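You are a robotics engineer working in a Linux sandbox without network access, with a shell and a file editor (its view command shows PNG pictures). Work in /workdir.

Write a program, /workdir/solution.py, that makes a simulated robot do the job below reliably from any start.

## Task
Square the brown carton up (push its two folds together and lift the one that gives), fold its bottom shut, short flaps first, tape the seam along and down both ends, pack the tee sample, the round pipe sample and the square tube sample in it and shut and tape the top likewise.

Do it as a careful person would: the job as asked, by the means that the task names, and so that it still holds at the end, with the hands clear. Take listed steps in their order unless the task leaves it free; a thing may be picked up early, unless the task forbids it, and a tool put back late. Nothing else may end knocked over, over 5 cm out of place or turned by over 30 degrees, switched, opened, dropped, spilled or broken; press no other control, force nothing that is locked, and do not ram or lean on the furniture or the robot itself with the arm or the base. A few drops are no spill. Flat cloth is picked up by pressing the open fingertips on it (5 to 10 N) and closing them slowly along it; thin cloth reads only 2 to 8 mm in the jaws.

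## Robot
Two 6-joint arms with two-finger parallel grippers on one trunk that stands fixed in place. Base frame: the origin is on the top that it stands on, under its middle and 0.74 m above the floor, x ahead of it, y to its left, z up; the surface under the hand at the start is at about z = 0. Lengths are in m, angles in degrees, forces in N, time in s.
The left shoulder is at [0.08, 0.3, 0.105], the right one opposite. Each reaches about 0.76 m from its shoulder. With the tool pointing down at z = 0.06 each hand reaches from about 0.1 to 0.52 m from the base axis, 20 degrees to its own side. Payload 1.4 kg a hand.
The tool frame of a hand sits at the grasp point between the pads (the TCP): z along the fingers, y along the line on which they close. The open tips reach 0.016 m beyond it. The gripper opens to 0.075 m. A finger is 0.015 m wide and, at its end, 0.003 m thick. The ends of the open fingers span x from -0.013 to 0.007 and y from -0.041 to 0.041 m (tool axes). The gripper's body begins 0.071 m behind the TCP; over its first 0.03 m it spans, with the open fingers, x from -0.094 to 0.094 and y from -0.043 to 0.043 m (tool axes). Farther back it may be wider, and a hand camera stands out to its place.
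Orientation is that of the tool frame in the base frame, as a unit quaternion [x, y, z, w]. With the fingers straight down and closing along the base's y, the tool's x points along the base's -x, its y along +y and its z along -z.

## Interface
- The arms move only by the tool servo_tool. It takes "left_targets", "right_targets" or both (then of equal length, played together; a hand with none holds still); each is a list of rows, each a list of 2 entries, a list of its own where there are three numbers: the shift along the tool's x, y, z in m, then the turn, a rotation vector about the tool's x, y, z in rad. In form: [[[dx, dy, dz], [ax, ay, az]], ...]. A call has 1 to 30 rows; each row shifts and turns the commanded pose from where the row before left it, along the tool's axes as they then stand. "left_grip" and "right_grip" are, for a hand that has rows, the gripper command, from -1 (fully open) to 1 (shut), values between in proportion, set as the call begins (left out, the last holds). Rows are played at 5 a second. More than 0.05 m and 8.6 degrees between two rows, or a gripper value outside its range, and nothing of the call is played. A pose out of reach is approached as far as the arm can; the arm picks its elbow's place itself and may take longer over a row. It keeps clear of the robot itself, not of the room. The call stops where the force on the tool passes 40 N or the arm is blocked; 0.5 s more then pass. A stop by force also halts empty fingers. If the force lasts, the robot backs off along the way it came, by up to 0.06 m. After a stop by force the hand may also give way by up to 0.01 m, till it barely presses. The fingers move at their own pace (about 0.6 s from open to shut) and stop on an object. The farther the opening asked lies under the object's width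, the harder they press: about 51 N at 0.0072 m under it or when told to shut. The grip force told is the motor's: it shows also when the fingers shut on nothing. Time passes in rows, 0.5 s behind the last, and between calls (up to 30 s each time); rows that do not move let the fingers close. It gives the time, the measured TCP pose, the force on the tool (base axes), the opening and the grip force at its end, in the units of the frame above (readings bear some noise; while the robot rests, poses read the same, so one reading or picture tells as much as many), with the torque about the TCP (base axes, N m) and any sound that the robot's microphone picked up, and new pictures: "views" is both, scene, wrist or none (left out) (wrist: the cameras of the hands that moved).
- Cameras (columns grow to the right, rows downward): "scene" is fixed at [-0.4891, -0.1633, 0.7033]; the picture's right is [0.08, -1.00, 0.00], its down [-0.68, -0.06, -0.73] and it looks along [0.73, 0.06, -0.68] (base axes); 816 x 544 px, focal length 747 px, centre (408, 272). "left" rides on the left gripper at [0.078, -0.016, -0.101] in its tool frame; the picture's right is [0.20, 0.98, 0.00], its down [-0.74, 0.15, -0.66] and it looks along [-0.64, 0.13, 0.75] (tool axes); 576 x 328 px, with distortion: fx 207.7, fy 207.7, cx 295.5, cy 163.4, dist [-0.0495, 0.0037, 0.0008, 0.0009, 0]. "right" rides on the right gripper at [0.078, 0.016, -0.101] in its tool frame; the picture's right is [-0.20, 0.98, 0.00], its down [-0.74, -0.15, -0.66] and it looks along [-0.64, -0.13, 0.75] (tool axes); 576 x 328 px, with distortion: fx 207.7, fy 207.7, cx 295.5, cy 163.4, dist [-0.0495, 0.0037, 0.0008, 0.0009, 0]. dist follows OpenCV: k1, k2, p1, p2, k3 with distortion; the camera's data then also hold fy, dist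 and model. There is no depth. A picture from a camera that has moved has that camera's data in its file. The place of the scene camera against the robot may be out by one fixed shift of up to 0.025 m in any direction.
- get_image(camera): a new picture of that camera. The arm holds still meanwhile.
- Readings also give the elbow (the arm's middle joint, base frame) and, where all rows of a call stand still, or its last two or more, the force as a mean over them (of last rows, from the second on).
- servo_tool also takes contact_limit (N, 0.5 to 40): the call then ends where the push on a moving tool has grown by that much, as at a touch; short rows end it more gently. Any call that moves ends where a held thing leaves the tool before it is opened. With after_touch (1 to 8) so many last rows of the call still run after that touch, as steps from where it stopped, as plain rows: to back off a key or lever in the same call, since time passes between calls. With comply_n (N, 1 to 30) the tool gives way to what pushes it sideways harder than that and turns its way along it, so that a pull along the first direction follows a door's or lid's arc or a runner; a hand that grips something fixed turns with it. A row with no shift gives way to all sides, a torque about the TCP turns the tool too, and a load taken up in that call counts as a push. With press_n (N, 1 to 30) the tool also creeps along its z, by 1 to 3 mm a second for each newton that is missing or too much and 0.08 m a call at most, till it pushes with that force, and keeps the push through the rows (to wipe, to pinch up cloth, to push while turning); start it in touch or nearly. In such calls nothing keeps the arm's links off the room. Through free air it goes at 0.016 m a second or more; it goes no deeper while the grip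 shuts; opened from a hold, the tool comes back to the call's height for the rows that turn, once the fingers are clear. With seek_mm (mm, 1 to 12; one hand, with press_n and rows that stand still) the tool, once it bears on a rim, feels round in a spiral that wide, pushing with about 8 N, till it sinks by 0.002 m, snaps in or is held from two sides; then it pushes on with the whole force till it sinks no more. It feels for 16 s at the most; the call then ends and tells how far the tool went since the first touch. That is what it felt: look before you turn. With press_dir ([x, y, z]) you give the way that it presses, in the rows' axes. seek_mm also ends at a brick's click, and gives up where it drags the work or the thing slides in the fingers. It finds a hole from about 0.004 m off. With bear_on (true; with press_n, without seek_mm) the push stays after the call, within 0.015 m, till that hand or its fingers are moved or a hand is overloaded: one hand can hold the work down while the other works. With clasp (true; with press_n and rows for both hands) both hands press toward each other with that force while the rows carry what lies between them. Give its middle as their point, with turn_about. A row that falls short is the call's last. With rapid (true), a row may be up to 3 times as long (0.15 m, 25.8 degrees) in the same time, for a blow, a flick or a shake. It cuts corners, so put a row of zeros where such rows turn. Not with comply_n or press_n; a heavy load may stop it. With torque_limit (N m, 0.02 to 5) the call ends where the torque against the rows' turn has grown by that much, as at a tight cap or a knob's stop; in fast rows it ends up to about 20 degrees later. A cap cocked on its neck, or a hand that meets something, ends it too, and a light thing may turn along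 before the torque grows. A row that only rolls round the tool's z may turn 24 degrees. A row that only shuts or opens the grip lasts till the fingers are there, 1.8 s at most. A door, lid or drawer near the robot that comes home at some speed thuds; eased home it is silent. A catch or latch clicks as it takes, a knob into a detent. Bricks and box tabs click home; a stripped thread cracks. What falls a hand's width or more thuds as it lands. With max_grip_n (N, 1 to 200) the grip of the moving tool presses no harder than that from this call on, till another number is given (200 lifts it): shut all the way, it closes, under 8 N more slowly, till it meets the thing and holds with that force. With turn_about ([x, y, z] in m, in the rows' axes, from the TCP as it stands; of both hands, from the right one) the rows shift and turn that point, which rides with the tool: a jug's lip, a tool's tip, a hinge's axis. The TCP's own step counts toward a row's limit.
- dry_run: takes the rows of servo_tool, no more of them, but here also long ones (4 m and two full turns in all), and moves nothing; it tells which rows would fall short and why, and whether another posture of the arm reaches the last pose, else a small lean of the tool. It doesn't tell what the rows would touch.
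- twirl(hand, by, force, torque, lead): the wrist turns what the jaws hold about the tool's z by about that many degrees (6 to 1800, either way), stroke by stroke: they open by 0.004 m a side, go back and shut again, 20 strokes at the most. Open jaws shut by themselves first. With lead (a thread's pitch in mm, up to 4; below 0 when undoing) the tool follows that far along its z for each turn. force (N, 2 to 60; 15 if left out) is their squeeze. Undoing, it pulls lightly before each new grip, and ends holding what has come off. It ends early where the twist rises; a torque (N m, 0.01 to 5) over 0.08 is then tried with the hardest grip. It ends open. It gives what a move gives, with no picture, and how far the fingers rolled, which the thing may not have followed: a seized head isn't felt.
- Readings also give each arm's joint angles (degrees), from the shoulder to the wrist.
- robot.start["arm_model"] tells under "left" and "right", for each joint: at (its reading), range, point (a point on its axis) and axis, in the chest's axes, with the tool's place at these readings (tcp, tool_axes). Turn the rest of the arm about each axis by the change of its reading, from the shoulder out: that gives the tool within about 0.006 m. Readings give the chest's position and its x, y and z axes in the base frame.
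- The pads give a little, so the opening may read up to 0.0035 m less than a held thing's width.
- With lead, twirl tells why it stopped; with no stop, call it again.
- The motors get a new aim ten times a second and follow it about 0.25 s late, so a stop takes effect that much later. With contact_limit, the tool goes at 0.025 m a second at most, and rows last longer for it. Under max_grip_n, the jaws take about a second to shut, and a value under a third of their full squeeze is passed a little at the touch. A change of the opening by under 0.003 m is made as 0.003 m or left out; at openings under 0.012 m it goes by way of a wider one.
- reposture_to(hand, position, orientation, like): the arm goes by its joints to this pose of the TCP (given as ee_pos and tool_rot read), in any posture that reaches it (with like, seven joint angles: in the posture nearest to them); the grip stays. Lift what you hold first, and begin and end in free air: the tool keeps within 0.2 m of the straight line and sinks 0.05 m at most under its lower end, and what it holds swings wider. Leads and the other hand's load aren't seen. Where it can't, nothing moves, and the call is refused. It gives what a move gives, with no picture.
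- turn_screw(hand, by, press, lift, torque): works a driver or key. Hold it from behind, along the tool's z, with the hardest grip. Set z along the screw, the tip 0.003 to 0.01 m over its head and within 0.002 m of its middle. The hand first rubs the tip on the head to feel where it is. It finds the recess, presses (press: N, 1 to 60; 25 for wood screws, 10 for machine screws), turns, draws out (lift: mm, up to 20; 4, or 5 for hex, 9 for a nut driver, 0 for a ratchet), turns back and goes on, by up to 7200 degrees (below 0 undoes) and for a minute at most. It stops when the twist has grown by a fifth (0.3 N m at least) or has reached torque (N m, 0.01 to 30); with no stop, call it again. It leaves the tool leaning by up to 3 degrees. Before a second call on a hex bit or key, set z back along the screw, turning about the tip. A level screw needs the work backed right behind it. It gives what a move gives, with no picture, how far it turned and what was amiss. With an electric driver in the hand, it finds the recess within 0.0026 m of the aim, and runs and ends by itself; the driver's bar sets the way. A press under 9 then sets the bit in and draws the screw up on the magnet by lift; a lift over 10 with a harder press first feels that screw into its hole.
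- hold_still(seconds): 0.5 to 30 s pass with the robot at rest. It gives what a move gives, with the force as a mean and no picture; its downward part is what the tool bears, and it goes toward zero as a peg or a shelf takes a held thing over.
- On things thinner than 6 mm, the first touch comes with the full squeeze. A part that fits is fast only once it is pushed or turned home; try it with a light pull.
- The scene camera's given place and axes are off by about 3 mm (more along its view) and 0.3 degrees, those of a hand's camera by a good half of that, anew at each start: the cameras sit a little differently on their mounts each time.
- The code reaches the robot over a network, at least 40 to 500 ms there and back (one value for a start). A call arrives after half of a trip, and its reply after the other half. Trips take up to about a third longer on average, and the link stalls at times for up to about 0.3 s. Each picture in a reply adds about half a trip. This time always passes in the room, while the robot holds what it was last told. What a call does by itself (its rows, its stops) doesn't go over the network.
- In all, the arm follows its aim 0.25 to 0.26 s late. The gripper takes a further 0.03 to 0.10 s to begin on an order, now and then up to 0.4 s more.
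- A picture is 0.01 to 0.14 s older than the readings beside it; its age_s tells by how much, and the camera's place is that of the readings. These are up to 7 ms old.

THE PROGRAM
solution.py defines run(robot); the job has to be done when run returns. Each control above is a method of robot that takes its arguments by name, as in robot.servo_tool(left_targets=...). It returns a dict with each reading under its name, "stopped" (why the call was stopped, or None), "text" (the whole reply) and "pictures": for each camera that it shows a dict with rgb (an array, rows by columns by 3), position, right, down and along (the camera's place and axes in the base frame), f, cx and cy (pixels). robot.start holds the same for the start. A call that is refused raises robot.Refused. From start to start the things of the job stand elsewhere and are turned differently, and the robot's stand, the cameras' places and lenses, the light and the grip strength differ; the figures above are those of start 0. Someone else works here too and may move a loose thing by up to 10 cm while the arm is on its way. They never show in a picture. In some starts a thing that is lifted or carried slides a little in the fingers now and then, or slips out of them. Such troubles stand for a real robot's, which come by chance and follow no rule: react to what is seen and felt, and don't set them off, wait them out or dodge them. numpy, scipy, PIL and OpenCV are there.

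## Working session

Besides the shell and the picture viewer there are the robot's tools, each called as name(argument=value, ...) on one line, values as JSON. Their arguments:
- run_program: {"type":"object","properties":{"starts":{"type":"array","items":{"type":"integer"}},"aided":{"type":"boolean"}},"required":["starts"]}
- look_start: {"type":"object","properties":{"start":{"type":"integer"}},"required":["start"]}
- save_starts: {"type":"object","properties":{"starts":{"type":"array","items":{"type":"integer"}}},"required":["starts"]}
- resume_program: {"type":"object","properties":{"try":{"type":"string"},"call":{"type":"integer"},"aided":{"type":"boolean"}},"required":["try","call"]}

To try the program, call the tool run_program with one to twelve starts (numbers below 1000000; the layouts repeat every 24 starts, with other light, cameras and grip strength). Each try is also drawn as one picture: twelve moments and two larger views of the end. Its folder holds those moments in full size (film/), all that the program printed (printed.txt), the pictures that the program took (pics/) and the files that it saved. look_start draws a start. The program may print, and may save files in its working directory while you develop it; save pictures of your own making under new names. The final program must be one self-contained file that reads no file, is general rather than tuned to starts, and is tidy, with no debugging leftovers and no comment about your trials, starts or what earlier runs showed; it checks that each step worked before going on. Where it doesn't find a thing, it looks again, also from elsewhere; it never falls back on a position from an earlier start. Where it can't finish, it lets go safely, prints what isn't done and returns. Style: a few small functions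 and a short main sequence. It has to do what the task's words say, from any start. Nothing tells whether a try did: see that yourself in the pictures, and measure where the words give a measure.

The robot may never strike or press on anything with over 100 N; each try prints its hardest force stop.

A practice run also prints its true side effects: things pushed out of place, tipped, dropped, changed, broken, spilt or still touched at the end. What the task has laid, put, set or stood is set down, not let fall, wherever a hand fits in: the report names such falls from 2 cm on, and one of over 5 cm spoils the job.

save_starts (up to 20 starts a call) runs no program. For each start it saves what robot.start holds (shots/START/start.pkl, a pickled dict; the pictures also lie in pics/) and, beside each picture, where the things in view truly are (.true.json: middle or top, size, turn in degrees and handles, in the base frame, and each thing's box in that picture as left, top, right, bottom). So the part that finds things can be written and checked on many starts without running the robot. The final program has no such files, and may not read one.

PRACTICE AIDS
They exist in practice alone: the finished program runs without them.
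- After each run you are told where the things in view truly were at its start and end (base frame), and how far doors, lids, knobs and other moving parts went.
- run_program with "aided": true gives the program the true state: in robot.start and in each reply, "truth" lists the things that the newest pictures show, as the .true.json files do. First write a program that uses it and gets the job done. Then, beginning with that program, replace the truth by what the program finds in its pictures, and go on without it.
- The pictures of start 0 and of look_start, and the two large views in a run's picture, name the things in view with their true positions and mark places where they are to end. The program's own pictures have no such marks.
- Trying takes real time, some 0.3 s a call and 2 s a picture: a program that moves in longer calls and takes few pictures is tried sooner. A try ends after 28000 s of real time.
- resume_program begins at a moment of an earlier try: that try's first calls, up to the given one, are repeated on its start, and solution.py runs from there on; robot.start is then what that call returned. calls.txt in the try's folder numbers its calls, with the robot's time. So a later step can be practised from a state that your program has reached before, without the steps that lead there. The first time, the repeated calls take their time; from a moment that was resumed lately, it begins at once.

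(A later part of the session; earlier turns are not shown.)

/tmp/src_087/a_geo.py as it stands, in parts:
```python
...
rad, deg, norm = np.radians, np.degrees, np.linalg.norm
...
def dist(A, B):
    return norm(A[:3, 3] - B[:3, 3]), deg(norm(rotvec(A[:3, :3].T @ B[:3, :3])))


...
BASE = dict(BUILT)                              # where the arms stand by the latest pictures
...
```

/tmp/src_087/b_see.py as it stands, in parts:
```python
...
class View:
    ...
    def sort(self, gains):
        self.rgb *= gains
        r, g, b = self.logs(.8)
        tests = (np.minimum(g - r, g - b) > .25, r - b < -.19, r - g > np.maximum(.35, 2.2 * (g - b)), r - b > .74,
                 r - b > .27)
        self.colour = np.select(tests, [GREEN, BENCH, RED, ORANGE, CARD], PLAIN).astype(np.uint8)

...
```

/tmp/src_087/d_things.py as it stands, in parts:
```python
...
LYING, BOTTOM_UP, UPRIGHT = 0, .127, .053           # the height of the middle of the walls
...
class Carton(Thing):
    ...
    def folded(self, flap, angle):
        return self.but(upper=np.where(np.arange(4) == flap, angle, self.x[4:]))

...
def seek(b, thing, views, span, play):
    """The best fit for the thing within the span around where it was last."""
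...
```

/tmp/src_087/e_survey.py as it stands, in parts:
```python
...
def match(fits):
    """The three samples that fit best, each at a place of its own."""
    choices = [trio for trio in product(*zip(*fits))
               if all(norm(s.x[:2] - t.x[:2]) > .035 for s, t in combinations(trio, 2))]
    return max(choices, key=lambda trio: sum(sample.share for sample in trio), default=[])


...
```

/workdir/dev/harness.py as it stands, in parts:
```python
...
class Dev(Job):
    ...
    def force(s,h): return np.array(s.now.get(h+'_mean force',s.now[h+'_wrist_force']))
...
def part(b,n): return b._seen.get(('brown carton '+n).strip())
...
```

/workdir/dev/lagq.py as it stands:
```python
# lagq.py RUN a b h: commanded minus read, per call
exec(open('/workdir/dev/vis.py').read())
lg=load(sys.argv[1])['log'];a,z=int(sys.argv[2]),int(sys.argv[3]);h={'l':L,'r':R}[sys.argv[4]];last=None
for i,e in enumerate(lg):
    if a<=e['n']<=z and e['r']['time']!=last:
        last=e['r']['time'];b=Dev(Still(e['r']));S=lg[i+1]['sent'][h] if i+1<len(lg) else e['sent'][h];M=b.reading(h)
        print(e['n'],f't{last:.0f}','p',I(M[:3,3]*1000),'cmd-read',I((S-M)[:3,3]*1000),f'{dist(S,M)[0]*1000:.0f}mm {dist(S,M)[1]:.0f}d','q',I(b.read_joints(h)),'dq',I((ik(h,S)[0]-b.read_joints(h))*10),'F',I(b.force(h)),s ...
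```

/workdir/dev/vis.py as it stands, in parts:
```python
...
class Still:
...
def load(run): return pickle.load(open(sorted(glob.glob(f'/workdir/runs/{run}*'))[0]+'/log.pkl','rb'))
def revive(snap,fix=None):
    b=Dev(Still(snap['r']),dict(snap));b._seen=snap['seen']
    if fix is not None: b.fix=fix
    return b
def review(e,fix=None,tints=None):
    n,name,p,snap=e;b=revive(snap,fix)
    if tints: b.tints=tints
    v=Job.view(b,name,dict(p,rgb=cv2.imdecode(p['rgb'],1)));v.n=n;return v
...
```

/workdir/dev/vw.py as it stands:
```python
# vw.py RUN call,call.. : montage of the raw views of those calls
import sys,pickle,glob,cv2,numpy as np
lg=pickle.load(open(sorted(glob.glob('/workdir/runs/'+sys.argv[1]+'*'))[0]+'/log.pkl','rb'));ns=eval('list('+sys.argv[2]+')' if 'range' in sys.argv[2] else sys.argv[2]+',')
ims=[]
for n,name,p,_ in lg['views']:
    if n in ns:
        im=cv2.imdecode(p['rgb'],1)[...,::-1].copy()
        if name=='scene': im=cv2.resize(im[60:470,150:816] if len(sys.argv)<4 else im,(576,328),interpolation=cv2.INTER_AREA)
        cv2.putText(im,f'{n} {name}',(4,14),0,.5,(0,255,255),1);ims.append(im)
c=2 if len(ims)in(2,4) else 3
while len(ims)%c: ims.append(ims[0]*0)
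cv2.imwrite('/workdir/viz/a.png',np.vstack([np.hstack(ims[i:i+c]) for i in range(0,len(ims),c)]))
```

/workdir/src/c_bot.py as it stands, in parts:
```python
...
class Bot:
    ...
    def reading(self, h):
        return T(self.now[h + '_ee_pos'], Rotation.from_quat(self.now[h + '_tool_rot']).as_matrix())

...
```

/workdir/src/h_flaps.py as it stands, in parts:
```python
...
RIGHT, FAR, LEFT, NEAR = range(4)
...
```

View /workdir/viz/a.png

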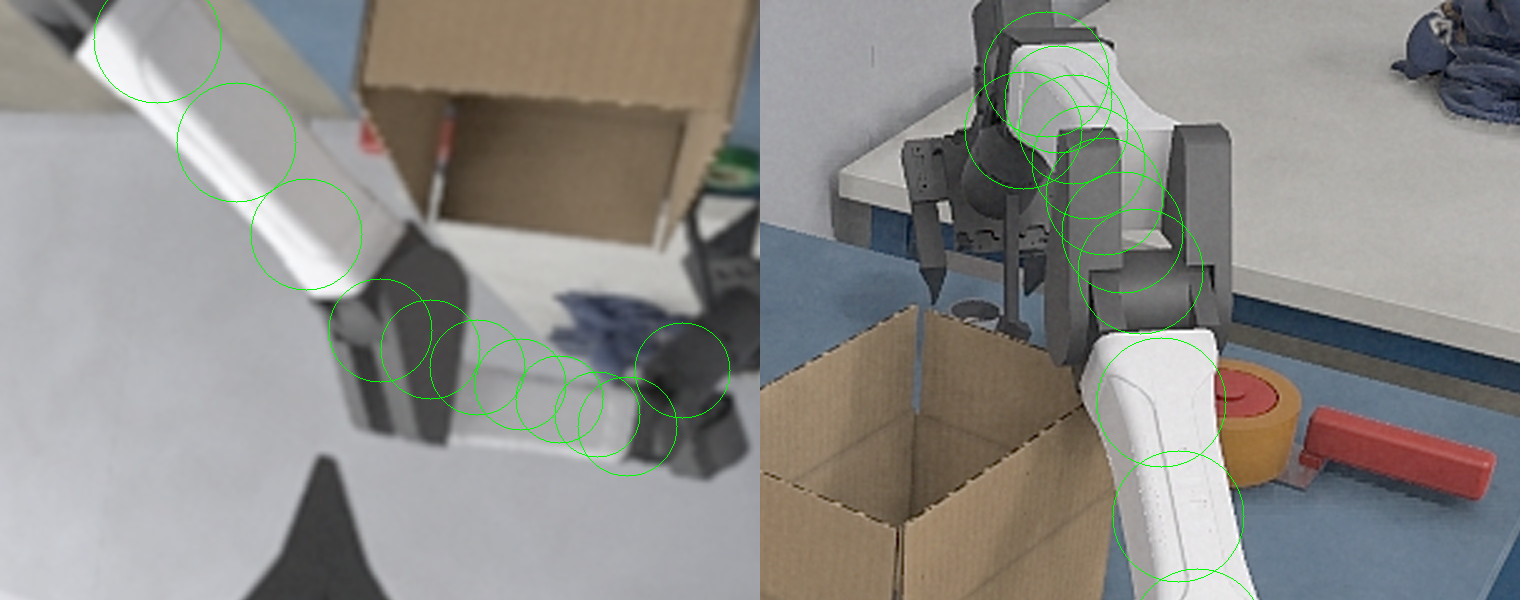

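```bash
cd /workdir && sed -n '/== s7/,$p' runs/088_start17/printed.txt | cut -c1-210 | grep -v "^#way\|^#stop\|^#pins\| pin " | awk 'NR<95'
```

```text
== s7 @808 t1261 W87.5 B90/90/90/90 T4/0/-0/1 C(331,-206,52)(-56,0,90)
#812 find round pipe sample 3v 0.83 (312,-506,8)  err (2,1)(43)
#817 find round pipe sample 3v 0.83 (310,-509,5)  err (0,-2)(40)
#grasp round pipe sample (0,0,90,0) 0.012
#826 grip |r p(302,-481,32) e(-8,6,-4) a(1,2,1) F(-1,0,4) g9 W87.5 B90/?/?/90 T4/0/-0/1 C(331,-206,53)(-56,0,90)
TROUBLE #826 the round pipe sample was missed ['<lambda>:2299', 'pack:2276', 'fetch:2262']
#834 find carton 3v 0.86 (333,-206,-56,87,-1,0,4,2)  err (2,-1)(0,-1)
#837 find carton 3v 0.86 (333,-206,-56,87,-1,0,4,2) g0 err (2,-1)(0,0)
#837 find carton 3v 0.86 (333,-206,-56,87,-1,0,4,2) g0 err (2,-1)(0,0)
#837 find carton 3v 0.85 (333,-206,-56,87,-1,0,4,2) g0 err (2,-1)(0,0)
#837 find carton 3v 0.85 (333,-207,-56,87,-1,0,4,2) g0 err (2,-1)(0,0)
#841 find round pipe sample 3v 0.79 (312,-502,5)  err (2,-1)(42)
#846 find round pipe sample 3v 0.80 (312,-500,4)  err (2,1)(41)
#grasp round pipe sample (0,0,90,0) 0.012
#855 grip |r p(312,-482,37) e(1,-3,1) a(-1,0,0) F(2,-1,9) g6 W87.5 B90/?/?/90 T4/0/-0/1 C(331,-206,53)(-56,0,90)
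#860 find carton 3v 0.86 (333,-205,-56,87,-1,0,4,2)  err (2,0)(0,0)
#865 in |r p(337,-203,239) e(0,-1,-1) a(0,0,0) F(6,1,5) g6 W87.5 B90/90/90/90 T4/0/-0/1 C(331,-206,52)(-56,0,90)
#869 in |r p(336,-202,168) e(-1,1,-2) a(0,0,0) F(2,-1,2) g6 W87.5 B90/90/90/90 T4/0/-0/1 C(331,-206,52)(-56,0,90)
#873 in |r p(334,-204,126) e(1,1,1) a(0,0,0) F(-7,-3,-6) g6 W87.5 B90/90/90/90 T4/0/-0/1 C(331,-206,52)(-56,0,90)
#877 in |r p(313,-219,90) e(1,0,2) a(0,0,0) F(6,3,0) g6 W87.5 B90/90/90/90 T4/0/-0/1 C(331,-206,52)(-56,0,90)
#888 set |r p(315,-219,42) e(0,0,2) a(0,0,0) F(-4,1,-5) g6 W87.5 B90/90/90/90 T4/0/-0/1 C(331,-206,52)(-56,0,90)
== s8 @893 t1365 W87.5 B90/90/90/90 T4/0/-0/1 C(331,-206,52)(-56,0,90)
#897 find square tube sample 3v 0.88 (625,-312,59)  err (-2,0)(1)
#902 find square tube sample 3v 0.84 (630,-314,58)  err (3,-2)(0)
#grasp square tube sample (0,-28,60,5) 0.011
#911 grip |r p(631,-312,18) e(2,2,-4) a(0,0,0) F(2,-1,2) g30 W87.5 B?/?/90/? T4/0/-0/1 C(331,-206,52)(-56,0,90)
#spot square tube sample (410,-388,52) 0.013
#925 set |r p(409,-387,17) e(0,0,2) a(0,0,0) F(-1,2,-5) g30 W87.5 B?/?/90/? T4/0/-0/1 C(331,-206,52)(-56,0,90)
#930 find square tube sample 3v 0.79 (407,-385,51)  err (1,0)(0)
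#933 find square tube sample 3v 0.78 (407,-385,51)  err (1,0)(0)
#938 find square tube sample 3v 0.79 (406,-386,51)  err (0,-1)(0)
#grasp square tube sample (0,0,90,0) 0.012
#945 grip |r p(406,-386,28) e(0,0,1) a(0,0,0) F(-6,2,0) g30 W87.5 B?/?/90/? T4/0/-0/1 C(331,-206,52)(-56,0,90)
#950 find carton 3v 0.88 (333,-206,-56,87,-1,0,4,2)  err (2,0)(0,0)
#954 in |r p(338,-203,240) e(0,1,0) a(0,0,0) F(5,1,2) g30 W87.5 B90/90/90/90 T4/0/-0/1 C(331,-206,52)(-56,0,90)
#958 in |r p(339,-204,173) e(1,-1,3) a(0,-1,0) F(-7,0,-8) g30 W87.5 B90/90/90/90 T4/0/-0/1 C(331,-206,52)(-56,0,90)
#962 in |r p(336,-207,130) e(3,-1,5) a(0,-1,0) F(-1,2,-6) g30 W87.5 B90/90/90/90 T4/0/-0/1 C(331,-206,52)(-56,0,90)
#966 in |r p(337,-205,79) e(-1,-2,0) a(0,0,0) F(-7,-1,-5) g30 W87.5 B90/90/90/90 T4/0/-0/1 C(331,-206,52)(-56,0,90)
#975 set |r p(343,-203,37) e(1,0,1) a(0,0,0) F(-9,-3,-1) g30 W87.5 B90/90/90/90 T4/0/-1/1 C(331,-206,53)(-56,0,90)
== s9 @980 t1477 W87.5 B90/90/90/90 T4/0/-2/1 C(331,-206,53)(-56,0,90)
#987 find carton 3v 0.85 (334,-205,-56,87,1,0,4,2)  err (2,0)(0,0)
#1010 held |r p(365,-260,89) e(3,-5,1) a(-1,0,0) F(-1,1,6) g0 |l p(261,-98,85) e(0,0,-4) a(0,0,0) F(-3,2,3) g60 W87.5 B90/90/90/90 T4/118/-1/1 C(332,-208,52)(-57,0,90)
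#1015 find carton 3v 0.86 (333,-209,-57,88,69,-1,3,1) g0 err (2,-1)(0,0)
#1021 find carton 3v 0.84 (334,-209,-58,87,68,-2,3,1)  err (2,-1)(-1,-1)
#1044 held |l p(300,-149,106) e(-4,6,-3) a(1,1,0) F(-1,0,0) g0 |r p(396,-320,95) e(3,-1,3) a(0,-1,0) F(-4,4,-2) g0 W87.5 B90/?/?/? T107/71/-1/1 C(332,-208,52)(-57,0,90)
#1049 find carton 3v 0.83 (333,-209,-57,88,69,-2,3,1) g1 err (1,-1)(0,0)
#1054 find carton 3v 0.80 (333,-210,-58,87,69,-2,3,1)  err (2,-2)(0,0)
#1079 held |l p(304,-158,112) e(1,-1,3) a(-1,0,0) F(4,-9,5) g0 |r p(395,-321,95) e(3,-2,1) a(0,-1,0) F(-2,2,1) g0 W87.5 B90/?/?/? T97/71/-1/1 C(330,-206,52)(-58,0,90)
#1084 find carton 3v 0.86 (332,-208,-58,87,69,-2,3,1) g1 err (1,-1)(0,0)
#1089 find carton 3v 0.80 (333,-208,-58,86,69,-1,3,1)  err (3,-2)(-1,-1)
#1113 held |l p(303,-153,113) e(-1,1,5) a(0,0,0) F(-2,3,1) g0 |r p(393,-321,91) e(3,-2,-1) a(0,-1,0) F(-6,5,-1) g0 W87.5 B90/?/?/? T96/71/-1/1 C(330,-206,52)(-58,0,90)
#1118 find carton 3v 0.85 (331,-207,-58,87,69,-2,3,1) g1 err (1,-2)(0,0)
#1123 find carton 3v 0.80 (333,-208,-58,87,69,-1,3,1)  err (3,-2)(-1,-1)
#1149 held |l p(303,-154,111) e(0,0,2) a(0,0,0) F(0,-2,2) g0 |r p(391,-320,94) e(2,-1,2) a(0,-1,0) F(-3,3,-2) g0 W87.5 B90/?/?/? T98/70/-1/1 C(330,-205,52)(-58,0,90)
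#1154 find carton 3v 0.86 (331,-206,-58,87,69,-2,3,1) g1 err (1,-2)(0,0)
#1159 find carton 3v 0.79 (332,-206,-58,86,69,-1,3,1)  err (2,-1)(-1,-1)
#1182 held |l p(302,-151,111) e(-1,0,2) a(-1,0,0) F(3,-8,5) g0 |r p(390,-317,96) e(1,0,3) a(0,0,0) F(-5,5,-1) g0 W87.5 B90/?/?/? T98/70/-1/0 C(329,-204,52)(-58,0,90)
#1187 find carton 3v 0.85 (330,-205,-58,87,69,-2,3,1) g1 err (1,-2)(0,0)
#1192 find carton 3v 0.79 (331,-205,-59,87,69,-1,3,1)  err (3,-2)(-1,-1)
#1217 held |l p(302,-151,109) e(0,1,1) a(0,0,0) F(3,-9,5) g0 |r p(392,-319,93) e(3,-2,1) a(0,-1,0) F(-1,1,-2) g0 W87.5 B90/?/?/? T100/70/-1/0 C(329,-203,52)(-58,0,90)
#1222 find carton 3v 0.88 (330,-205,-58,87,69,-2,3,1) g1 err (2,-2)(0,0)
#1227 find carton 3v 0.78 (331,-204,-58,86,69,-1,3,1)  err (2,0)(-1,-1)
#1250 held |l p(301,-151,114) e(-1,0,5) a(-1,0,0) F(2,-4,3) g0 |r p(390,-316,93) e(2,-1,1) a(0,-1,0) F(-2,1,0) g0 W87.5 B90/?/?/? T95/70/-1/0 C(328,-203,52)(-58,0,90)
#1255 find carton 3v 0.84 (330,-205,-58,87,69,-2,3,1) g1 err (1,-2)(0,0)
#1260 find carton 3v 0.78 (331,-205,-59,86,69,-1,3,1)  err (3,-2)(-1,-1)
#1285 held |l p(302,-152,113) e(0,-1,5) a(-1,0,0) F(3,-6,4) g0 |r p(389,-317,95) e(1,-1,3) a(0,-1,0) F(0,0,-2) g0 W87.5 B90/?/?/90 T95/70/-1/0 C(328,-202,52)(-58,0,90)
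#1290 find carton 3v 0.87 (330,-205,-58,87,70,-2,3,1) g1 err (2,-2)(0,0)
#1295 find carton 3v 0.78 (331,-203,-59,86,70,-1,3,1)  err (2,-1)(-1,-1)
#1317 held |l p(301,-149,112) e(-1,0,4) a(-1,0,0) F(2,-5,4) g0 |r p(391,-316,93) e(3,-2,0) a(0,-1,0) F(-1,1,2) g0 W87.5 B90/?/?/? T96/70/-1/0 C(327,-201,52)(-58,0,90)
#1322 find carton 3v 0.88 (329,-203,-58,87,70,-2,3,1) g1 err (2,-2)(0,0)
#1327 find carton 3v 0.79 (330,-203,-59,86,70,-1,3,1)  err (3,-2)(-1,-1)
#1348 held |l p(302,-150,109) e(0,-1,0) a(-1,0,0) F(2,-6,3) g0 |r p(388,-315,93) e(1,0,1) a(0,-1,0) F(-1,0,-3) g0 W87.5 B90/?/?/90 T100/70/-1/0 C(327,-200,52)(-58,0,90)
#1353 find carton 3v 0.87 (329,-202,-58,87,69,-2,3,1) g1 err (2,-2)(0,0)
#1358 find carton 3v 0.78 (329,-201,-59,86,69,-1,3,1)  err (3,-1)(-1,-1)
#1378 held |l p(300,-147,108) e(-1,0,0) a(0,0,0) F(5,-10,5) g0 |r p(390,-314,93) e(4,-2,0) a(0,-1,0) F(-1,2,0) g0 W87.5 B90/?/?/? T101/70/-1/0 C(326,-199,52)(-58,0,90)
#1383 find carton 3v 0.87 (328,-201,-59,87,70,-2,3,1) g1 err (2,-2)(0,0)
#1388 find carton 3v 0.80 (329,-201,-59,87,70,-1,3,1)  err (3,-2)(-1,-1)
#1414 held |l p(301,-147,112) e(0,0,4) a(-1,0,0) F(0,-2,2) g0 |r p(387,-313,93) e(1,0,1) a(0,0,0) F(4,-3,0) g0 W87.5 B90/?/?/? T96/70/-1/0 C(326,-198,52)(-58,0,90)
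#1419 find carton 3v 0.87 (328,-200,-59,87,70,-1,3,1) g1 err (2,-2)(0,0)
#1424 find carton 3v 0.78 (328,-199,-59,86,70,-1,3,1)  err (3,-1)(-1,-1)
#1450 held |l p(299,-143,109) e(-1,2,0) a(0,0,0) F(2,-4,3) g0 |r p(381,-310,90) e(-4,1,-3) a(0,1,0) F(1,-1,2) g0 W87.5 B90/?/?/? T99/70/-1/0 C(323,-194,52)(-59,0,90)
#1455 find carton 3v 0.85 (326,-195,-59,87,70,-1,3,1) g1 err (3,-2)(0,0)
TROUBLE #1455 the flaps do not stay folded []
#1462 find carton 3v 0.77 (326,-195,-59,87,70,-1,3,1)  err (3,-2)(0,0)
#1465 find carton 3v 0.76 (325,-195,-59,87,70,-1,3,1) g0 err (2,-2)(0,0)
#1465 find carton 3v 0.75 (325,-196,-59,87,70,-1,3,1) g0 err (2,-2)(0,0)
#1465 find carton 3v 0.83 (326,-196,-59,87,70,-1,70,1) g1 err (3,-2)(0,0)
#1465 find carton 3v 0.82 (326,-196,-59,87,70,-1,70,1) g0 err (3,-2)(0,0)
#1470 find carton 3v 0.83 (325,-194,-59,87,70,-1,70,1)  err (2,-1)(0,0)
#1485 held |r p(282,-128,63) e(-1,-1,-2) a(-1,0,0) F(6,-2,2) g0 |l p(111,67,336) e(-8,-3,-5) a(0,0,-1) F(1,0,2) g0 W87.4 B90/90/90/90 T154/71/-1/0 C(323,-193,52)(-59,0,90)
#1489 find carton 3v 0.80 (325,-194,-59,88,70,-1,94,1) g0 err (2,0)(0,0)
#1494 find carton 3v 0.81 (325,-195,-59,88,70,-1,94,1)  err (3,-2)(0,0)
#1511 held |r p(370,-264,62) e(4,3,-2) a(1,-1,0) F(-1,5,5) g0 |l p(111,67,335) e(-7,-4,-5) a(0,0,-1) F(0,1,1) g0 W87.4 B90/90/90/90 T94/160/-1/0 C(323,-194,52)(-59,0,90)
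#1515 find carton 3v 0.85 (326,-196,-59,88,96,-1,94,1) g0 err (3,-2)(0,0)
```

```bash
cd /workdir && cat > dev/q5.py <<'E'
exec(open('/workdir/dev/vis.py').read())
import re
for run in sys.argv[1:]:
  d=sorted(glob.glob('/workdir/runs/'+run))[0];lg=pickle.load(open(d+'/log.pkl','rb'));byn={e['n']:e for e in lg['log']};k=0
  for l in open(d+'/printed.txt'):
    m=re.match(r'#(\d+) held \|l .* g0 \|r',l)
    if not m or k>3: continue
    n=int(m[1]);es=[e for e in lg['views'] if e[0]>n][:3];b=revive(es[-1][3]);vs=[review(e) for e in es];c=b.carton;k+=1
    top='top' if c.height==UPRIGHT else 'bottom';t=[part(b,f'{w} {top} flap') for w in('left','right')]
    sh=[seek(b,c.folded(LEFT,a),vs,c.span,.02) for a in (3,38,51,62,73)]
    print(run,n,top,[round(x['now']) if x else '?' for x in t],[f'{s[0]:.2f}>{s[1][6]:.0f}' for s in sh],flush=True)
E
(python3 dev/q5.py 088_start17 088_start4 088_start5 088_start7 088_start0 > /tmp/a.txt & python3 dev/q5.py 088_start8 088_start11 088_start15 088_start18 088_start20 > /tmp/b.txt; wait); cat /tmp/a.txt /tmp/b.txt; sed -n '/== s10/,$p' runs/088_start17/printed.txt | cut -c1-250 | head -40
```

```text
088_start17 362 bottom [63, 70] ['0.82>3', '0.83>38', '0.82>51', '0.82>62', '0.82>73']
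088_start17 396 bottom [63, 70] ['0.83>3', '0.84>39', '0.83>51', '0.83>62', '0.83>73']
088_start17 1044 top [64, 71] ['0.83>3', '0.84>38', '0.82>51', '0.82>62', '0.82>73']
088_start17 1079 top [64, 71] ['0.86>3', '0.87>38', '0.85>51', '0.85>62', '0.85>73']
088_start4 335 bottom [61, 71] ['0.74>3', '0.74>38', '0.74>51', '0.74>62', '0.74>73']
088_start4 1032 top [65, 71] ['0.88>3', '0.88>38', '0.88>51', '0.88>62', '0.88>73']
088_start5 289 bottom [61, 70] ['0.74>3', '0.80>38', '0.82>51', '0.82>62', '0.82>73']
088_start5 1009 top [67, 71] ['0.87>3', '0.87>38', '0.87>51', '0.87>62', '0.87>73']
088_start7 416 bottom [63, 70] ['0.79>3', '0.78>38', '0.78>51', '0.78>62', '0.79>73']
088_start7 448 bottom [63, 70] ['0.81>3', '0.81>38', '0.81>51', '0.81>62', '0.81>73']
088_start0 288 bottom [62, 69] ['0.74>3', '0.74>38', '0.74>51', '0.74>62', '0.74>73']
088_start8 312 bottom [62, 71] ['0.79>3', '0.82>38', '0.82>51', '0.82>62', '0.82>73']
088_start8 1051 top [59, 72] ['0.86>3', '0.86>38', '0.86>51', '0.86>62', '0.86>73']
088_start11 345 bottom [61, 70] ['0.72>3', '0.72>38', '0.72>51', '0.72>62', '0.72>73']
088_start11 381 bottom [61, 70] ['0.83>3', '0.83>38', '0.83>51', '0.83>62', '0.83>73']
088_start11 1005 top [64, 72] ['0.77>3', '0.77>38', '0.77>51', '0.77>62', '0.77>73']
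088_start15 360 bottom [64, 71] ['0.83>3', '0.83>38', '0.83>51', '0.83>62', '0.83>73']
088_start15 1102 top [62, 72] ['0.84>3', '0.84>38', '0.84>51', '0.84>62', '0.84>73']
088_start18 307 bottom [65, 69] ['0.76>3', '0.77>38', '0.77>51', '0.77>62', '0.77>73']
088_start18 1008 top [66, 72] ['0.85>3', '0.85>38', '0.85>51', '0.85>62', '0.85>73']
088_start20 601 bottom [63, 70] ['0.81>3', '0.81>38', '0.81>51', '0.81>62', '0.81>73']
088_start20 636 bottom [63, 70] ['0.77>3', '0.78>38', '0.78>51', '0.78>62', '0.78>73']
== s10 @1598 t2445 W87.5 B90/90/?/? T94/97/53/53 C(323,-193,52)(-58,0,90)
#pins {'left': ('(0,20,0)', 0.024), 'right': ('(135,32,-167)', 0.019)}
#1603 find carton 3v 0.80 (325,-194,-58,88,96,54,94,53)  err (2,0)(0,0)
#1609 pin |l p(257,-85,77) e(-2,-2,0) a(0,0,0) F(-7,10,-2) g0 |r p(379,-305,77) e(-1,1,0) a(0,0,0) F(6,-11,-2) g0 W87.5 B90/?/90/90 T94/97/53/53 C(323,-193,52)(-58,0,90)
#1610 pin |l p(249,-95,77) e(-4,-1,-1) a(0,0,0) F(-6,14,-1) g0 |r p(382,-309,76) e(-3,3,0) a(1,1,1) F(-2,0,0) g0 W87.5 B90/?/90/90 T94/97/53/53 C(325,-197,52)(-58,0,90)
#1611 pin |l p(245,-105,78) e(-4,0,1) a(0,0,0) F(-6,14,-1) g0 |r p(386,-314,77) e(-4,3,0) a(0,2,1) F(-2,0,1) g0 W87.5 B90/?/90/90 T94/97/53/53 C(327,-203,52)(-58,0,90)
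#1616 find carton 3v 0.87 (329,-204,-58,87,96,53,94,53)  err (2,-1)(0,0)
#pins {'left': ('(0,20,0)', 0.024), 'right': ('(133,32,-172)', 0.017)}
#1621 find carton 3v 0.89 (330,-204,-58,87,96,53,94,53)  err (3,-1)(0,0)
#1627 pin |l p(260,-94,76) e(-3,-1,-2) a(0,0,-1) F(-8,11,1) g0 |r p(383,-314,76) e(-1,2,0) a(0,0,0) F(8,-12,-3) g0 W87.5 B90/?/90/90 T94/97/53/53 C(327,-202,52)(-58,0,90)
#1628 pin |l p(246,-106,75) e(-5,-3,-2) a(0,0,0) F(-6,14,0) g0 |r p(386,-315,76) e(-3,2,-1) a(0,1,1) F(-2,-2,0) g0 W87.5 B90/?/90/90 T94/97/53/53 C(328,-204,52)(-57,0,90)
#1629 pin |l p(238,-115,75) e(-2,0,-2) a(0,0,1) F(-6,15,0) g0 |r p(391,-317,76) e(-3,1,-1) a(0,1,1) F(-2,-2,0) g0 W87.5 B90/?/90/90 T94/97/53/53 C(330,-206,52)(-56,0,90)
#1634 find carton 3v 0.88 (332,-207,-56,87,96,53,94,53)  err (2,-2)(0,0)
#1639 find tape gun 3v 0.65 (483,-525,44)  err (-4,-6)(0)
#grasp tape gun (0,0,80,0) 0.012
#1647 grip |r p(447,-580,22) e(-5,1,-1) a(0,1,0) F(10,-6,0) g22 W87.5 B90/?/90/90 T94/97/53/53 C(330,-206,52)(-56,0,90)
#1655 find carton 3v 0.72 (332,-203,-56,86,96,53,94,53)  err (3,3)(0,-2)
#hold 0.67 (4,1,-4,3,-1,4)
#1661 (0,0,0,0,0) ro (-145,5,-63) F (-8,-2,-3) Y5 lean1 d(3,3,-2) C(-1,4)-0
   >>#1667 ['stopped in row 1 (left hand): the arm was blocked (hand on something outside); the commanded pose is now the measured one']
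TROUBLE #1668 stopped in row 1 (left hand): the arm was blocked (hand on something outside); the commanded pose is now the measured one ['tape:2021', 'hold_seam:1904', 'play:2421']
#spot tape gun (483,-525,44) 0.023
#1683 set |r p(442,-586,22) e(0,0,3) a(0,-1,0) F(11,-6,6) g22 W87.5 B90/?/?/? T94/97/53/53 C(330,-206,52)(-56,0,90)
#1689 find carton 3v 0.90 (332,-207,-56,87,96,54,94,53)  err (2,-1)(0,0)
#1692 find carton 3v 0.89 (332,-207,-56,87,96,54,94,53) g0 err (3,-2)(0,-1)
#1692 find carton 3v 0.89 (332,-208,-56,87,96,54,94,53) g0 err (3,-2)(0,-1)
#1692 find carton 3v 0.89 (332,-208,-56,87,96,54,94,53) g0 err (3,-2)(0,-1)
#1692 find carton 3v 0.89 (333,-208,-56,87,96,54,94,53) g0 err (3,-2)(0,-1)
#1697 find tape gun 3v 0.82 (479,-529,47)  err (-2,-4)(0)
#grasp tape gun (0,0,80,0) 0.012
   >>#1704 ['stopped in row 2 (right hand): the arm was blocked (hand on something outside); the commanded pose is now the measured one']
TROUBLE #1705 stopped in row 2 (right hand): the arm was blocked (hand on something outside); the commanded pose is now the measured one ['tape:2013', 'pick:1306', 'settle:675', 'play:2421']
ENOUGH
== end @1705 t2611 W87.5 B90/?/?/? T94/97/53/53 C(330,-206,52)(-56,0,90)

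                                                                                                                                                                                                                                                          
```

```bash
cd /workdir && python3 dev/lagq.py 088_start17 1655 1668 l | cut -c1-150; python3 dev/lagq.py 088_start17 1690 1705 r | cut -c1-150; echo; grep -n " hold |" runs/088_*/printed.txt | cut -c1-130; python3 dev/vw.py 088_start17 "range(1695,1698)" full
```

```text
1655 t2536 p (294,-160,186) cmd-read (5,0,1) 5mm 1d q (-65,17,86,23,-7,-6) dq (9,11,-23,20,15,11) F (-6,8,-5) 
1656 t2538 p (296,-161,194) cmd-read (6,2,-2) 7mm 1d q (-65,17,84,24,-7,-6) dq (11,11,-18,17,17,12) F (-5,8,-5) 
1657 t2539 p (298,-160,192) cmd-read (6,1,-13) 15mm 1d q (-64,17,85,24,-7,-6) dq (11,10,10,-10,17,12) F (-1,-1,4) 
1658 t2540 p (298,-159,191) cmd-read (4,4,20) 21mm 2d q (-64,17,85,24,-7,-6) dq (10,-13,-19,17,16,12) F (-1,0,-6) 
1662 t2542 p (298,-158,192) cmd-read (4,4,19) 20mm 2d q (-64,17,85,25,-7,-6) dq (11,-12,-18,14,17,13) F (-1,1,-5) 
1663 t2544 p (301,-161,170) cmd-read (6,1,-2) 6mm 2d q (-64,22,80,30,-6,-7) dq (11,12,-19,18,17,3) F (-5,10,-6) 
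1664 t2545 p (301,-159,147) cmd-read (-2,12,-27) 30mm 6d q (-63,25,78,33,-5,-7) dq (8,22,1,35,12,0) F (-4,7,0) 
1665 t2547 p (300,-158,122) cmd-read (-16,38,-66) 78mm 14d q (-63,25,82,29,-5,-8) dq (9,38,36,64,15,1) F (1,-3,15) 
1666 t2548 p (300,-155,118) cmd-read (-30,61,-99) 120mm 22d q (-63,24,85,27,-5,-7) dq (7,67,47,105,18,0) F (-2,1,19) 
1667 t2550 p (301,-158,124) cmd-read (0,0,0) 0mm 0d q (-63,24,84,27,-5,-8) dq (0,0,0,0,0,0) F (-1,1,4) stopped in row 1 (left hand): 
1668 t2551 p (302,-158,129) cmd-read (-1,1,-5) 6mm 1d q (-63,24,84,27,-5,-8) dq (0,5,0,4,0,0) F (-1,3,1) 
1690 t2590 p (234,-477,336) cmd-read (0,4,7) 8mm 6d q (-45,-30,90,63,1,0) dq (1,-53,52,-61,-6,6) F (4,2,5) 
1693 t2597 p (276,-500,304) cmd-read (-2,8,18) 20mm 6d q (-44,-17,86,65,3,17) dq (9,-45,20,-33,7,27) F (-3,0,-8) 
1694 t2602 p (426,-574,62) cmd-read (23,-11,16) 30mm 4d q (-38,37,68,71,11,103) dq (9,24,-70,11,7,22) F (-11,7,2) 
1698 t2604 p (433,-585,58) cmd-read (15,-6,-5) 17mm 1d q (-38,40,65,71,12,101) dq (5,42,-62,16,-1,-7) F (-9,7,9) 
1699 t2605 p (442,-587,57) cmd-read (23,-4,-2) 23mm 2d q (-38,42,62,72,12,100) dq (8,46,-73,15,-14,14) F (-11,6,7) 
1700 t2606 p (448,-590,57) cmd-read (24,-3,1) 24mm 2d q (-38,43,60,72,11,101) dq (11,43,-73,14,-12,13) F (-10,7,8) 
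1701 t2607 p (453,-586,64) cmd-read (21,-9,46) 51mm 7d q (-37,43,59,72,11,101) dq (6,-15,-65,8,1,11) F (4,-3,1) 
1702 t2608 p (452,-596,55) cmd-read (10,-6,-35) 37mm 3d q (-38,47,54,74,11,99) dq (1,88,-83,29,-2,4) F (-10,8,16) 
1703 t2609 p (453,-595,50) cmd-read (7,0,-56) 56mm 6d q (-38,48,53,76,11,100) dq (2,110,-77,28,-9,17) F (-9,4,23) 
1704 t2610 p (454,-593,60) cmd-read (0,0,0) 0mm 0d q (-38,46,55,74,10,101) dq (0,0,0,0,0,0) F (-8,7,2) stopped in row 2 (right hand):
1705 t2611 p (455,-590,63) cmd-read (-1,-2,-3) 4mm 1d q (-38,45,55,75,9,101) dq (-1,3,2,-4,6,1) F (-2,1,2) 

runs/088_start11/printed.txt:117:#606 hold |l p(280,-171,188) e(-7,6,-7) a(2,1,-1) F(-1,-1,17) g42 W87.4 B94/95/90/90 T4/?/1/? C(3
runs/088_start11/printed.txt:278:#1174 hold |l p(294,-159,111) e(-6,8,-11) a(2,2,0) F(-2,1,21) g42 W87.5 T92/96/90/90 C(325,-213,5
runs/088_start15/printed.txt:121:#609 hold |l p(289,-165,187) e(-6,8,-8) a(2,1,0) F(-1,-1,18) g42 W87.4 B93/95/90/90 T1/?/1/? C(31
runs/088_start15/printed.txt:293:#1267 hold |l p(300,-156,108) e(-7,8,-13) a(3,2,0) F(-3,3,21) g42 W87.5 T92/96/90/90 C(332,-205,5
runs/088_start17/printed.txt:121:#617 hold |l p(279,-168,188) e(-11,7,-7) a(2,1,-1) F(1,-4,19) g42 W87.4 B96/95/90/90 T?/0/1/? C(3
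runs/088_start18/printed.txt:107:#547 hold |l p(286,-172,187) e(-5,7,-8) a(2,1,-1) F(1,-1,21) g42 W87.4 B94/95/90/90 T4/?/1/? C(31
runs/088_start18/printed.txt:277:#1177 hold |l p(292,-167,107) e(-6,4,-14) a(2,3,1) F(-3,5,21) g42 W87.5 T92/96/90/90 C(325,-210,5
runs/088_start4/printed.txt:117:#576 hold |l p(297,-165,189) e(-7,8,-6) a(2,1,0) F(-1,1,15) g42 W87.4 B95/96/90/90 T6/-0/1/? C(326
runs/088_start4/printed.txt:285:#1201 hold |l p(290,-170,109) e(-8,6,-12) a(2,2,-1) F(-3,0,23) g43 W87.5 T91/97/90/90 C(326,-214,5
runs/088_start5/printed.txt:105:#528 hold |l p(285,-166,190) e(-9,7,-5) a(2,1,-1) F(-2,4,15) g42 W87.5 B95/95/90/90 T5/?/1/1 C(320
runs/088_start5/printed.txt:294:#1223 hold |l p(299,-158,112) e(-7,7,-9) a(3,2,-1) F(-1,-1,23) g42 W87.5 B?/90/?/? T92/97/90/90 C(
runs/088_start7/printed.txt:138:#668 hold |l p(287,-169,186) e(-4,10,-9) a(2,2,0) F(1,-1,18) g42 W87.4 B93/95/90/90 T5/?/1/1 C(318
runs/088_start7/printed.txt:206:#825 hold |l p(281,-166,186) e(-10,13,-9) a(3,3,-1) F(-1,-1,19) g42 W87.5 B93/?/90/90 T5/?/0/1 C(3
runs/088_start8/printed.txt:113:#580 hold |l p(283,-171,188) e(-8,4,-7) a(1,2,0) F(-1,0,16) g42 W87.4 B95/96/90/90 T4/?/1/1 C(318,
runs/088_start8/printed.txt:280:#1232 hold |l p(296,-164,110) e(-10,7,-11) a(2,2,-1) F(-2,0,23) g42 W87.5 T92/97/90/90 C(332,-211,
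```

View /workdir/viz/a.png

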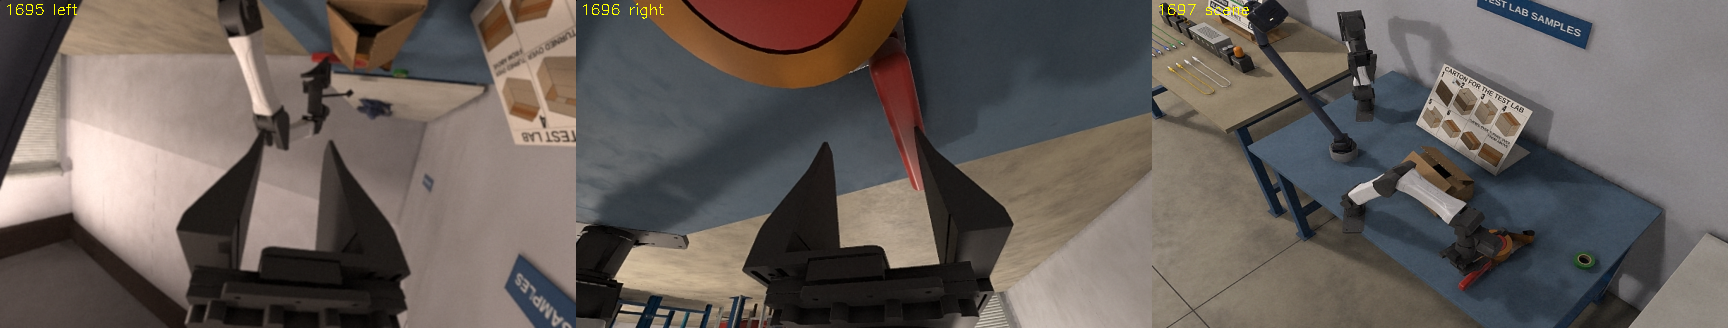

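```bash
cd /workdir && cat > dev/q6.py <<'E'
exec(open('/workdir/dev/vis.py').read())
for d in sorted(glob.glob('/workdir/runs/088*')+glob.glob('/workdir/runs/087*')):
    lg=pickle.load(open(d+'/log.pkl','rb'))['log'];o=[];last=None
    for e,nx in zip(lg,lg[1:]):
        if e['r']['time']==last: continue
        last=e['r']['time'];b=Dev(Still(e['r']))
        for h in BASE:
            dd,a=dist(nx['sent'][h],b.reading(h))
            if e['push'][h] and not e['r']['stopped']: o.append((round(dd*1000),round(a),e['n'],h[0],round(norm(b.force(h)))))
    o.sort(reverse=True);print(d.split('/')[-1],o[:3],'ang',max(o,key=lambda x:x[1]) if o else '')
E
python3 dev/q6.py; python3 dev/lagq.py 088_start18 1173 1183 l | cut -c1-150;  python3 dev/lagq.py 088_start5 1308 1330 l | cut -c1-150; python3 dev/lagq.py 088_start20 219 224 l | cut -c1-150
```

```text
087_start0 [(127, 34, 227, 'r', 28), (127, 30, 193, 'r', 23), (127, 30, 192, 'r', 23)] ang (127, 34, 227, 'r', 28)
087_start1 [(132, 32, 254, 'r', 24), (132, 31, 256, 'r', 24), (129, 31, 203, 'r', 24)] ang (119, 33, 241, 'r', 27)
087_start10 [(147, 40, 222, 'r', 30), (143, 39, 173, 'r', 30), (141, 39, 343, 'r', 29)] ang (147, 40, 222, 'r', 30)
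087_start13 [(115, 32, 174, 'r', 26), (109, 29, 178, 'r', 22), (109, 29, 177, 'r', 23)] ang (115, 32, 174, 'r', 26)
087_start16 [(114, 31, 199, 'r', 27), (109, 29, 202, 'r', 23), (108, 28, 203, 'r', 22)] ang (114, 31, 199, 'r', 27)
087_start19 [(141, 38, 144, 'r', 32), (136, 37, 247, 'r', 30), (132, 36, 145, 'r', 21)] ang (141, 38, 144, 'r', 32)
087_start2 [(151, 27, 645, 'l', 25), (150, 27, 643, 'l', 24), (146, 25, 708, 'l', 25)] ang (126, 34, 218, 'r', 27)
087_start20 [] ang 
087_start3 [(130, 30, 339, 'r', 24), (130, 30, 338, 'r', 23), (125, 33, 327, 'r', 28)] ang (125, 33, 327, 'r', 28)
087_start4 [(143, 24, 596, 'l', 24), (140, 24, 534, 'l', 24), (137, 37, 167, 'r', 30)] ang (137, 37, 167, 'r', 30)
087_start6 [(127, 34, 198, 'r', 28), (127, 31, 259, 'r', 24), (127, 31, 258, 'r', 24)] ang (127, 34, 198, 'r', 28)
087_start9 [(126, 34, 236, 'r', 27), (119, 32, 237, 'r', 22), (119, 31, 239, 'r', 24)] ang (126, 34, 236, 'r', 27)
088_start0 [(120, 33, 123, 'r', 29), (114, 30, 124, 'r', 20), (114, 29, 126, 'r', 23)] ang (120, 33, 123, 'r', 29)
088_start11 [(140, 26, 1174, 'l', 21), (127, 22, 1196, 'l', 21), (127, 22, 1194, 'l', 22)] ang (114, 31, 167, 'r', 28)
088_start12 [(118, 32, 383, 'r', 24), (111, 30, 384, 'r', 19), (111, 29, 386, 'r', 23)] ang (118, 32, 383, 'r', 24)
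088_start14 [(117, 32, 350, 'r', 28), (111, 29, 354, 'r', 22), (111, 29, 353, 'r', 23)] ang (117, 32, 350, 'r', 28)
088_start15 [(138, 26, 1267, 'l', 22), (127, 22, 1289, 'l', 23), (127, 22, 1287, 'l', 23)] ang (113, 30, 182, 'r', 28)
088_start17 [(139, 38, 192, 'r', 29), (132, 35, 193, 'r', 20), (131, 34, 194, 'r', 22)] ang (139, 38, 192, 'r', 29)
088_start18 [(134, 26, 1177, 'l', 22), (128, 34, 137, 'r', 28), (122, 22, 1199, 'l', 24)] ang (128, 34, 137, 'r', 28)
088_start20 [(137, 36, 419, 'r', 30), (135, 35, 366, 'r', 29), (129, 34, 420, 'r', 21)] ang (137, 36, 419, 'r', 30)
088_start4 [(148, 27, 1201, 'l', 23), (137, 37, 169, 'r', 30), (134, 23, 1224, 'l', 22)] ang (137, 37, 169, 'r', 30)
088_start5 [(143, 26, 1223, 'l', 23), (140, 38, 122, 'r', 30), (132, 35, 121, 'r', 25)] ang (140, 38, 122, 'r', 30)
088_start7 [(143, 39, 243, 'r', 31), (135, 36, 242, 'r', 25), (133, 36, 244, 'r', 20)] ang (143, 39, 243, 'r', 31)
088_start8 [(142, 26, 1232, 'l', 23), (130, 22, 1254, 'l', 22), (130, 22, 1252, 'l', 22)] ang (115, 31, 143, 'r', 26)
1173 t1673 p (296,-174,170) cmd-read (6,1,5) 8mm 1d q (-65,25,75,33,-8,-7) dq (8,9,-26,22,7,6) F (-5,11,-5) 
1174 t1675 p (294,-173,147) cmd-read (1,13,-20) 24mm 5d q (-65,28,74,35,-7,-7) dq (9,19,-8,42,7,5) F (-4,9,-1) 
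1175 t1676 p (293,-173,124) cmd-read (-10,37,-59) 70mm 13d q (-65,28,78,32,-7,-8) dq (9,35,26,67,9,7) F (1,-4,15) 
1176 t1678 p (293,-170,119) cmd-read (-23,58,-92) 111mm 20d q (-65,28,79,31,-7,-7) dq (9,59,46,96,15,6) F (-2,0,21) 
1177 t1678 p (292,-170,113) cmd-read (-33,77,-105) 134mm 26d q (-65,28,79,31,-7,-7) dq (9,69,54,131,17,6) F (-3,5,21) 
1181 t1680 p (292,-170,114) cmd-read (-23,63,-102) 122mm 22d q (-65,28,79,30,-7,-7) dq (11,70,49,97,14,6) F (-4,4,22) 
1182 t1681 p (292,-170,114) cmd-read (-23,63,-102) 122mm 22d q (-65,28,79,30,-7,-7) dq (11,70,49,97,14,6) F (-4,3,23) 
1183 t1682 p (292,-170,114) cmd-read (-23,63,-102) 122mm 22d q (-65,28,79,30,-7,-7) dq (11,70,49,97,14,6) F (-3,4,22) 
1308 t1876 p (364,-131,113) cmd-read (-35,59,-76) 102mm 22d q (-49,38,61,50,28,38) dq (-3,42,54,109,-53,-12) F (4,-3,14) 
1309 t1878 p (368,-120,152) cmd-read (-1,4,21) 21mm 2d q (-47,38,53,58,30,39) dq (4,-18,-12,15,9,9) F (0,-1,-5) 
1311 t1879 p (389,-142,155) cmd-read (-1,4,-9) 9mm 2d q (-47,51,29,68,31,39) dq (3,11,-6,15,6,10) F (-9,6,-4) 
1313 t1889 p (163,8,527) cmd-read (-14,27,-45) 54mm 2d q (-63,0,28,73,13,-3) dq (-16,-224,393,-178,-30,-19) F (2,1,-7) 
1314 t1892 p (167,-54,468) cmd-read (0,0,0) 0mm 0d q (-74,11,25,76,-1,-1) dq (0,0,0,0,0,0) F (0,-1,2) stopped in row 8 (left hand): 
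1315 t1893 p (166,-52,473) cmd-read (1,-2,-4) 5mm 1d q (-74,10,25,76,-1,-1) dq (0,4,1,4,1,1) F (1,0,6) 
1317 t1894 p (166,-52,473) cmd-read (1,-2,-4) 5mm 1d q (-74,10,25,76,-1,-1) dq (0,5,-1,5,1,1) F (1,-1,6) 
1318 t1897 p (164,-52,473) cmd-read (0,0,0) 0mm 0d q (-74,10,25,76,-1,-1) dq (0,0,0,0,0,0) F (1,-2,5) 
1319 t1898 p (164,-50,478) cmd-read (1,-3,-5) 5mm 1d q (-74,11,23,77,-1,-1) dq (0,-6,23,-10,0,0) F (1,1,5) 
1320 t1899 p (165,-50,477) cmd-read (0,0,0) 0mm 0d q (-74,10,24,76,-1,-1) dq (0,0,0,0,0,0) F (-1,0,-3) 
1321 t1900 p (165,-50,482) cmd-read (0,0,-5) 5mm 1d q (-74,11,22,76,-1,-1) dq (0,-7,20,-4,0,1) F (-1,-1,4) 
1322 t1902 p (160,-44,484) cmd-read (0,0,0) 0mm 0d q (-74,9,24,76,0,-1) dq (0,0,0,0,0,0) F (2,0,-6) 
1323 t1903 p (159,-41,488) cmd-read (0,-3,-3) 5mm 1d q (-74,9,22,77,-1,-2) dq (0,-2,14,-7,1,1) F (0,0,6) 
1324 t1904 p (183,-30,490) cmd-read (-2,8,-2) 8mm 1d q (-67,9,23,76,6,1) dq (9,-39,65,-24,17,10) F (-2,-1,-6) 
1325 t1907 p (181,-30,490) cmd-read (0,0,0) 0mm 0d q (-67,9,22,77,6,1) dq (0,0,0,0,0,0) F (-2,-2,-5) 
1326 t1908 p (181,-31,483) cmd-read (0,1,7) 7mm 2d q (-67,12,18,81,6,1) dq (1,-29,49,-39,2,1) F (-1,-1,1) 
1327 t1917 p (180,-29,493) cmd-read (1,-1,-3) 3mm 0d q (-67,10,21,77,6,1) dq (1,-7,18,-8,1,2) F (-1,0,5) 
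1328 t1924 p (180,-29,493) cmd-read (1,-1,-3) 3mm 0d q (-67,10,20,78,6,1) dq (1,-10,25,-11,1,2) F (-1,0,4) 
1329 t1929 p (181,-29,493) cmd-read (1,-1,-3) 3mm 1d q (-67,9,22,76,6,1) dq (0,2,2,2,-1,1) F (0,0,3) 
1330 t1930 p (181,-29,493) cmd-read (1,-1,-3) 3mm 1d q (-67,9,22,77,6,1) dq (0,0,5,0,-1,1) F (-1,0,4) 
219 t434 p (157,103,92) cmd-read (0,1,-4) 4mm 2d q (-73,-70,165,24,-23,-45) dq (3,3,3,0,6,14) F (0,0,-1) 
221 t440 p (136,109,106) cmd-read (5,0,14) 15mm 3d q (-85,-69,159,34,-33,-52) dq (-14,7,-21,5,-37,-3) F (4,1,-8) 
222 t450 p (171,-71,102) cmd-read (0,0,0) 0mm 0d q (-79,5,108,47,-26,-104) dq (0,0,0,0,0,0) F (0,1,-5) stopped in row 24 (left hand):
223 t451 p (176,-70,108) cmd-read (-4,-1,-6) 7mm 2d q (-79,5,107,47,-28,-104) dq (1,5,4,-3,18,-3) F (0,1,1) 
224 t453 p (162,-66,150) cmd-read (0,2,14) 14mm 2d q (-81,4,99,59,-29,-106) dq (-4,-15,-9,12,-11,-8) F (2,1,-5) 
```

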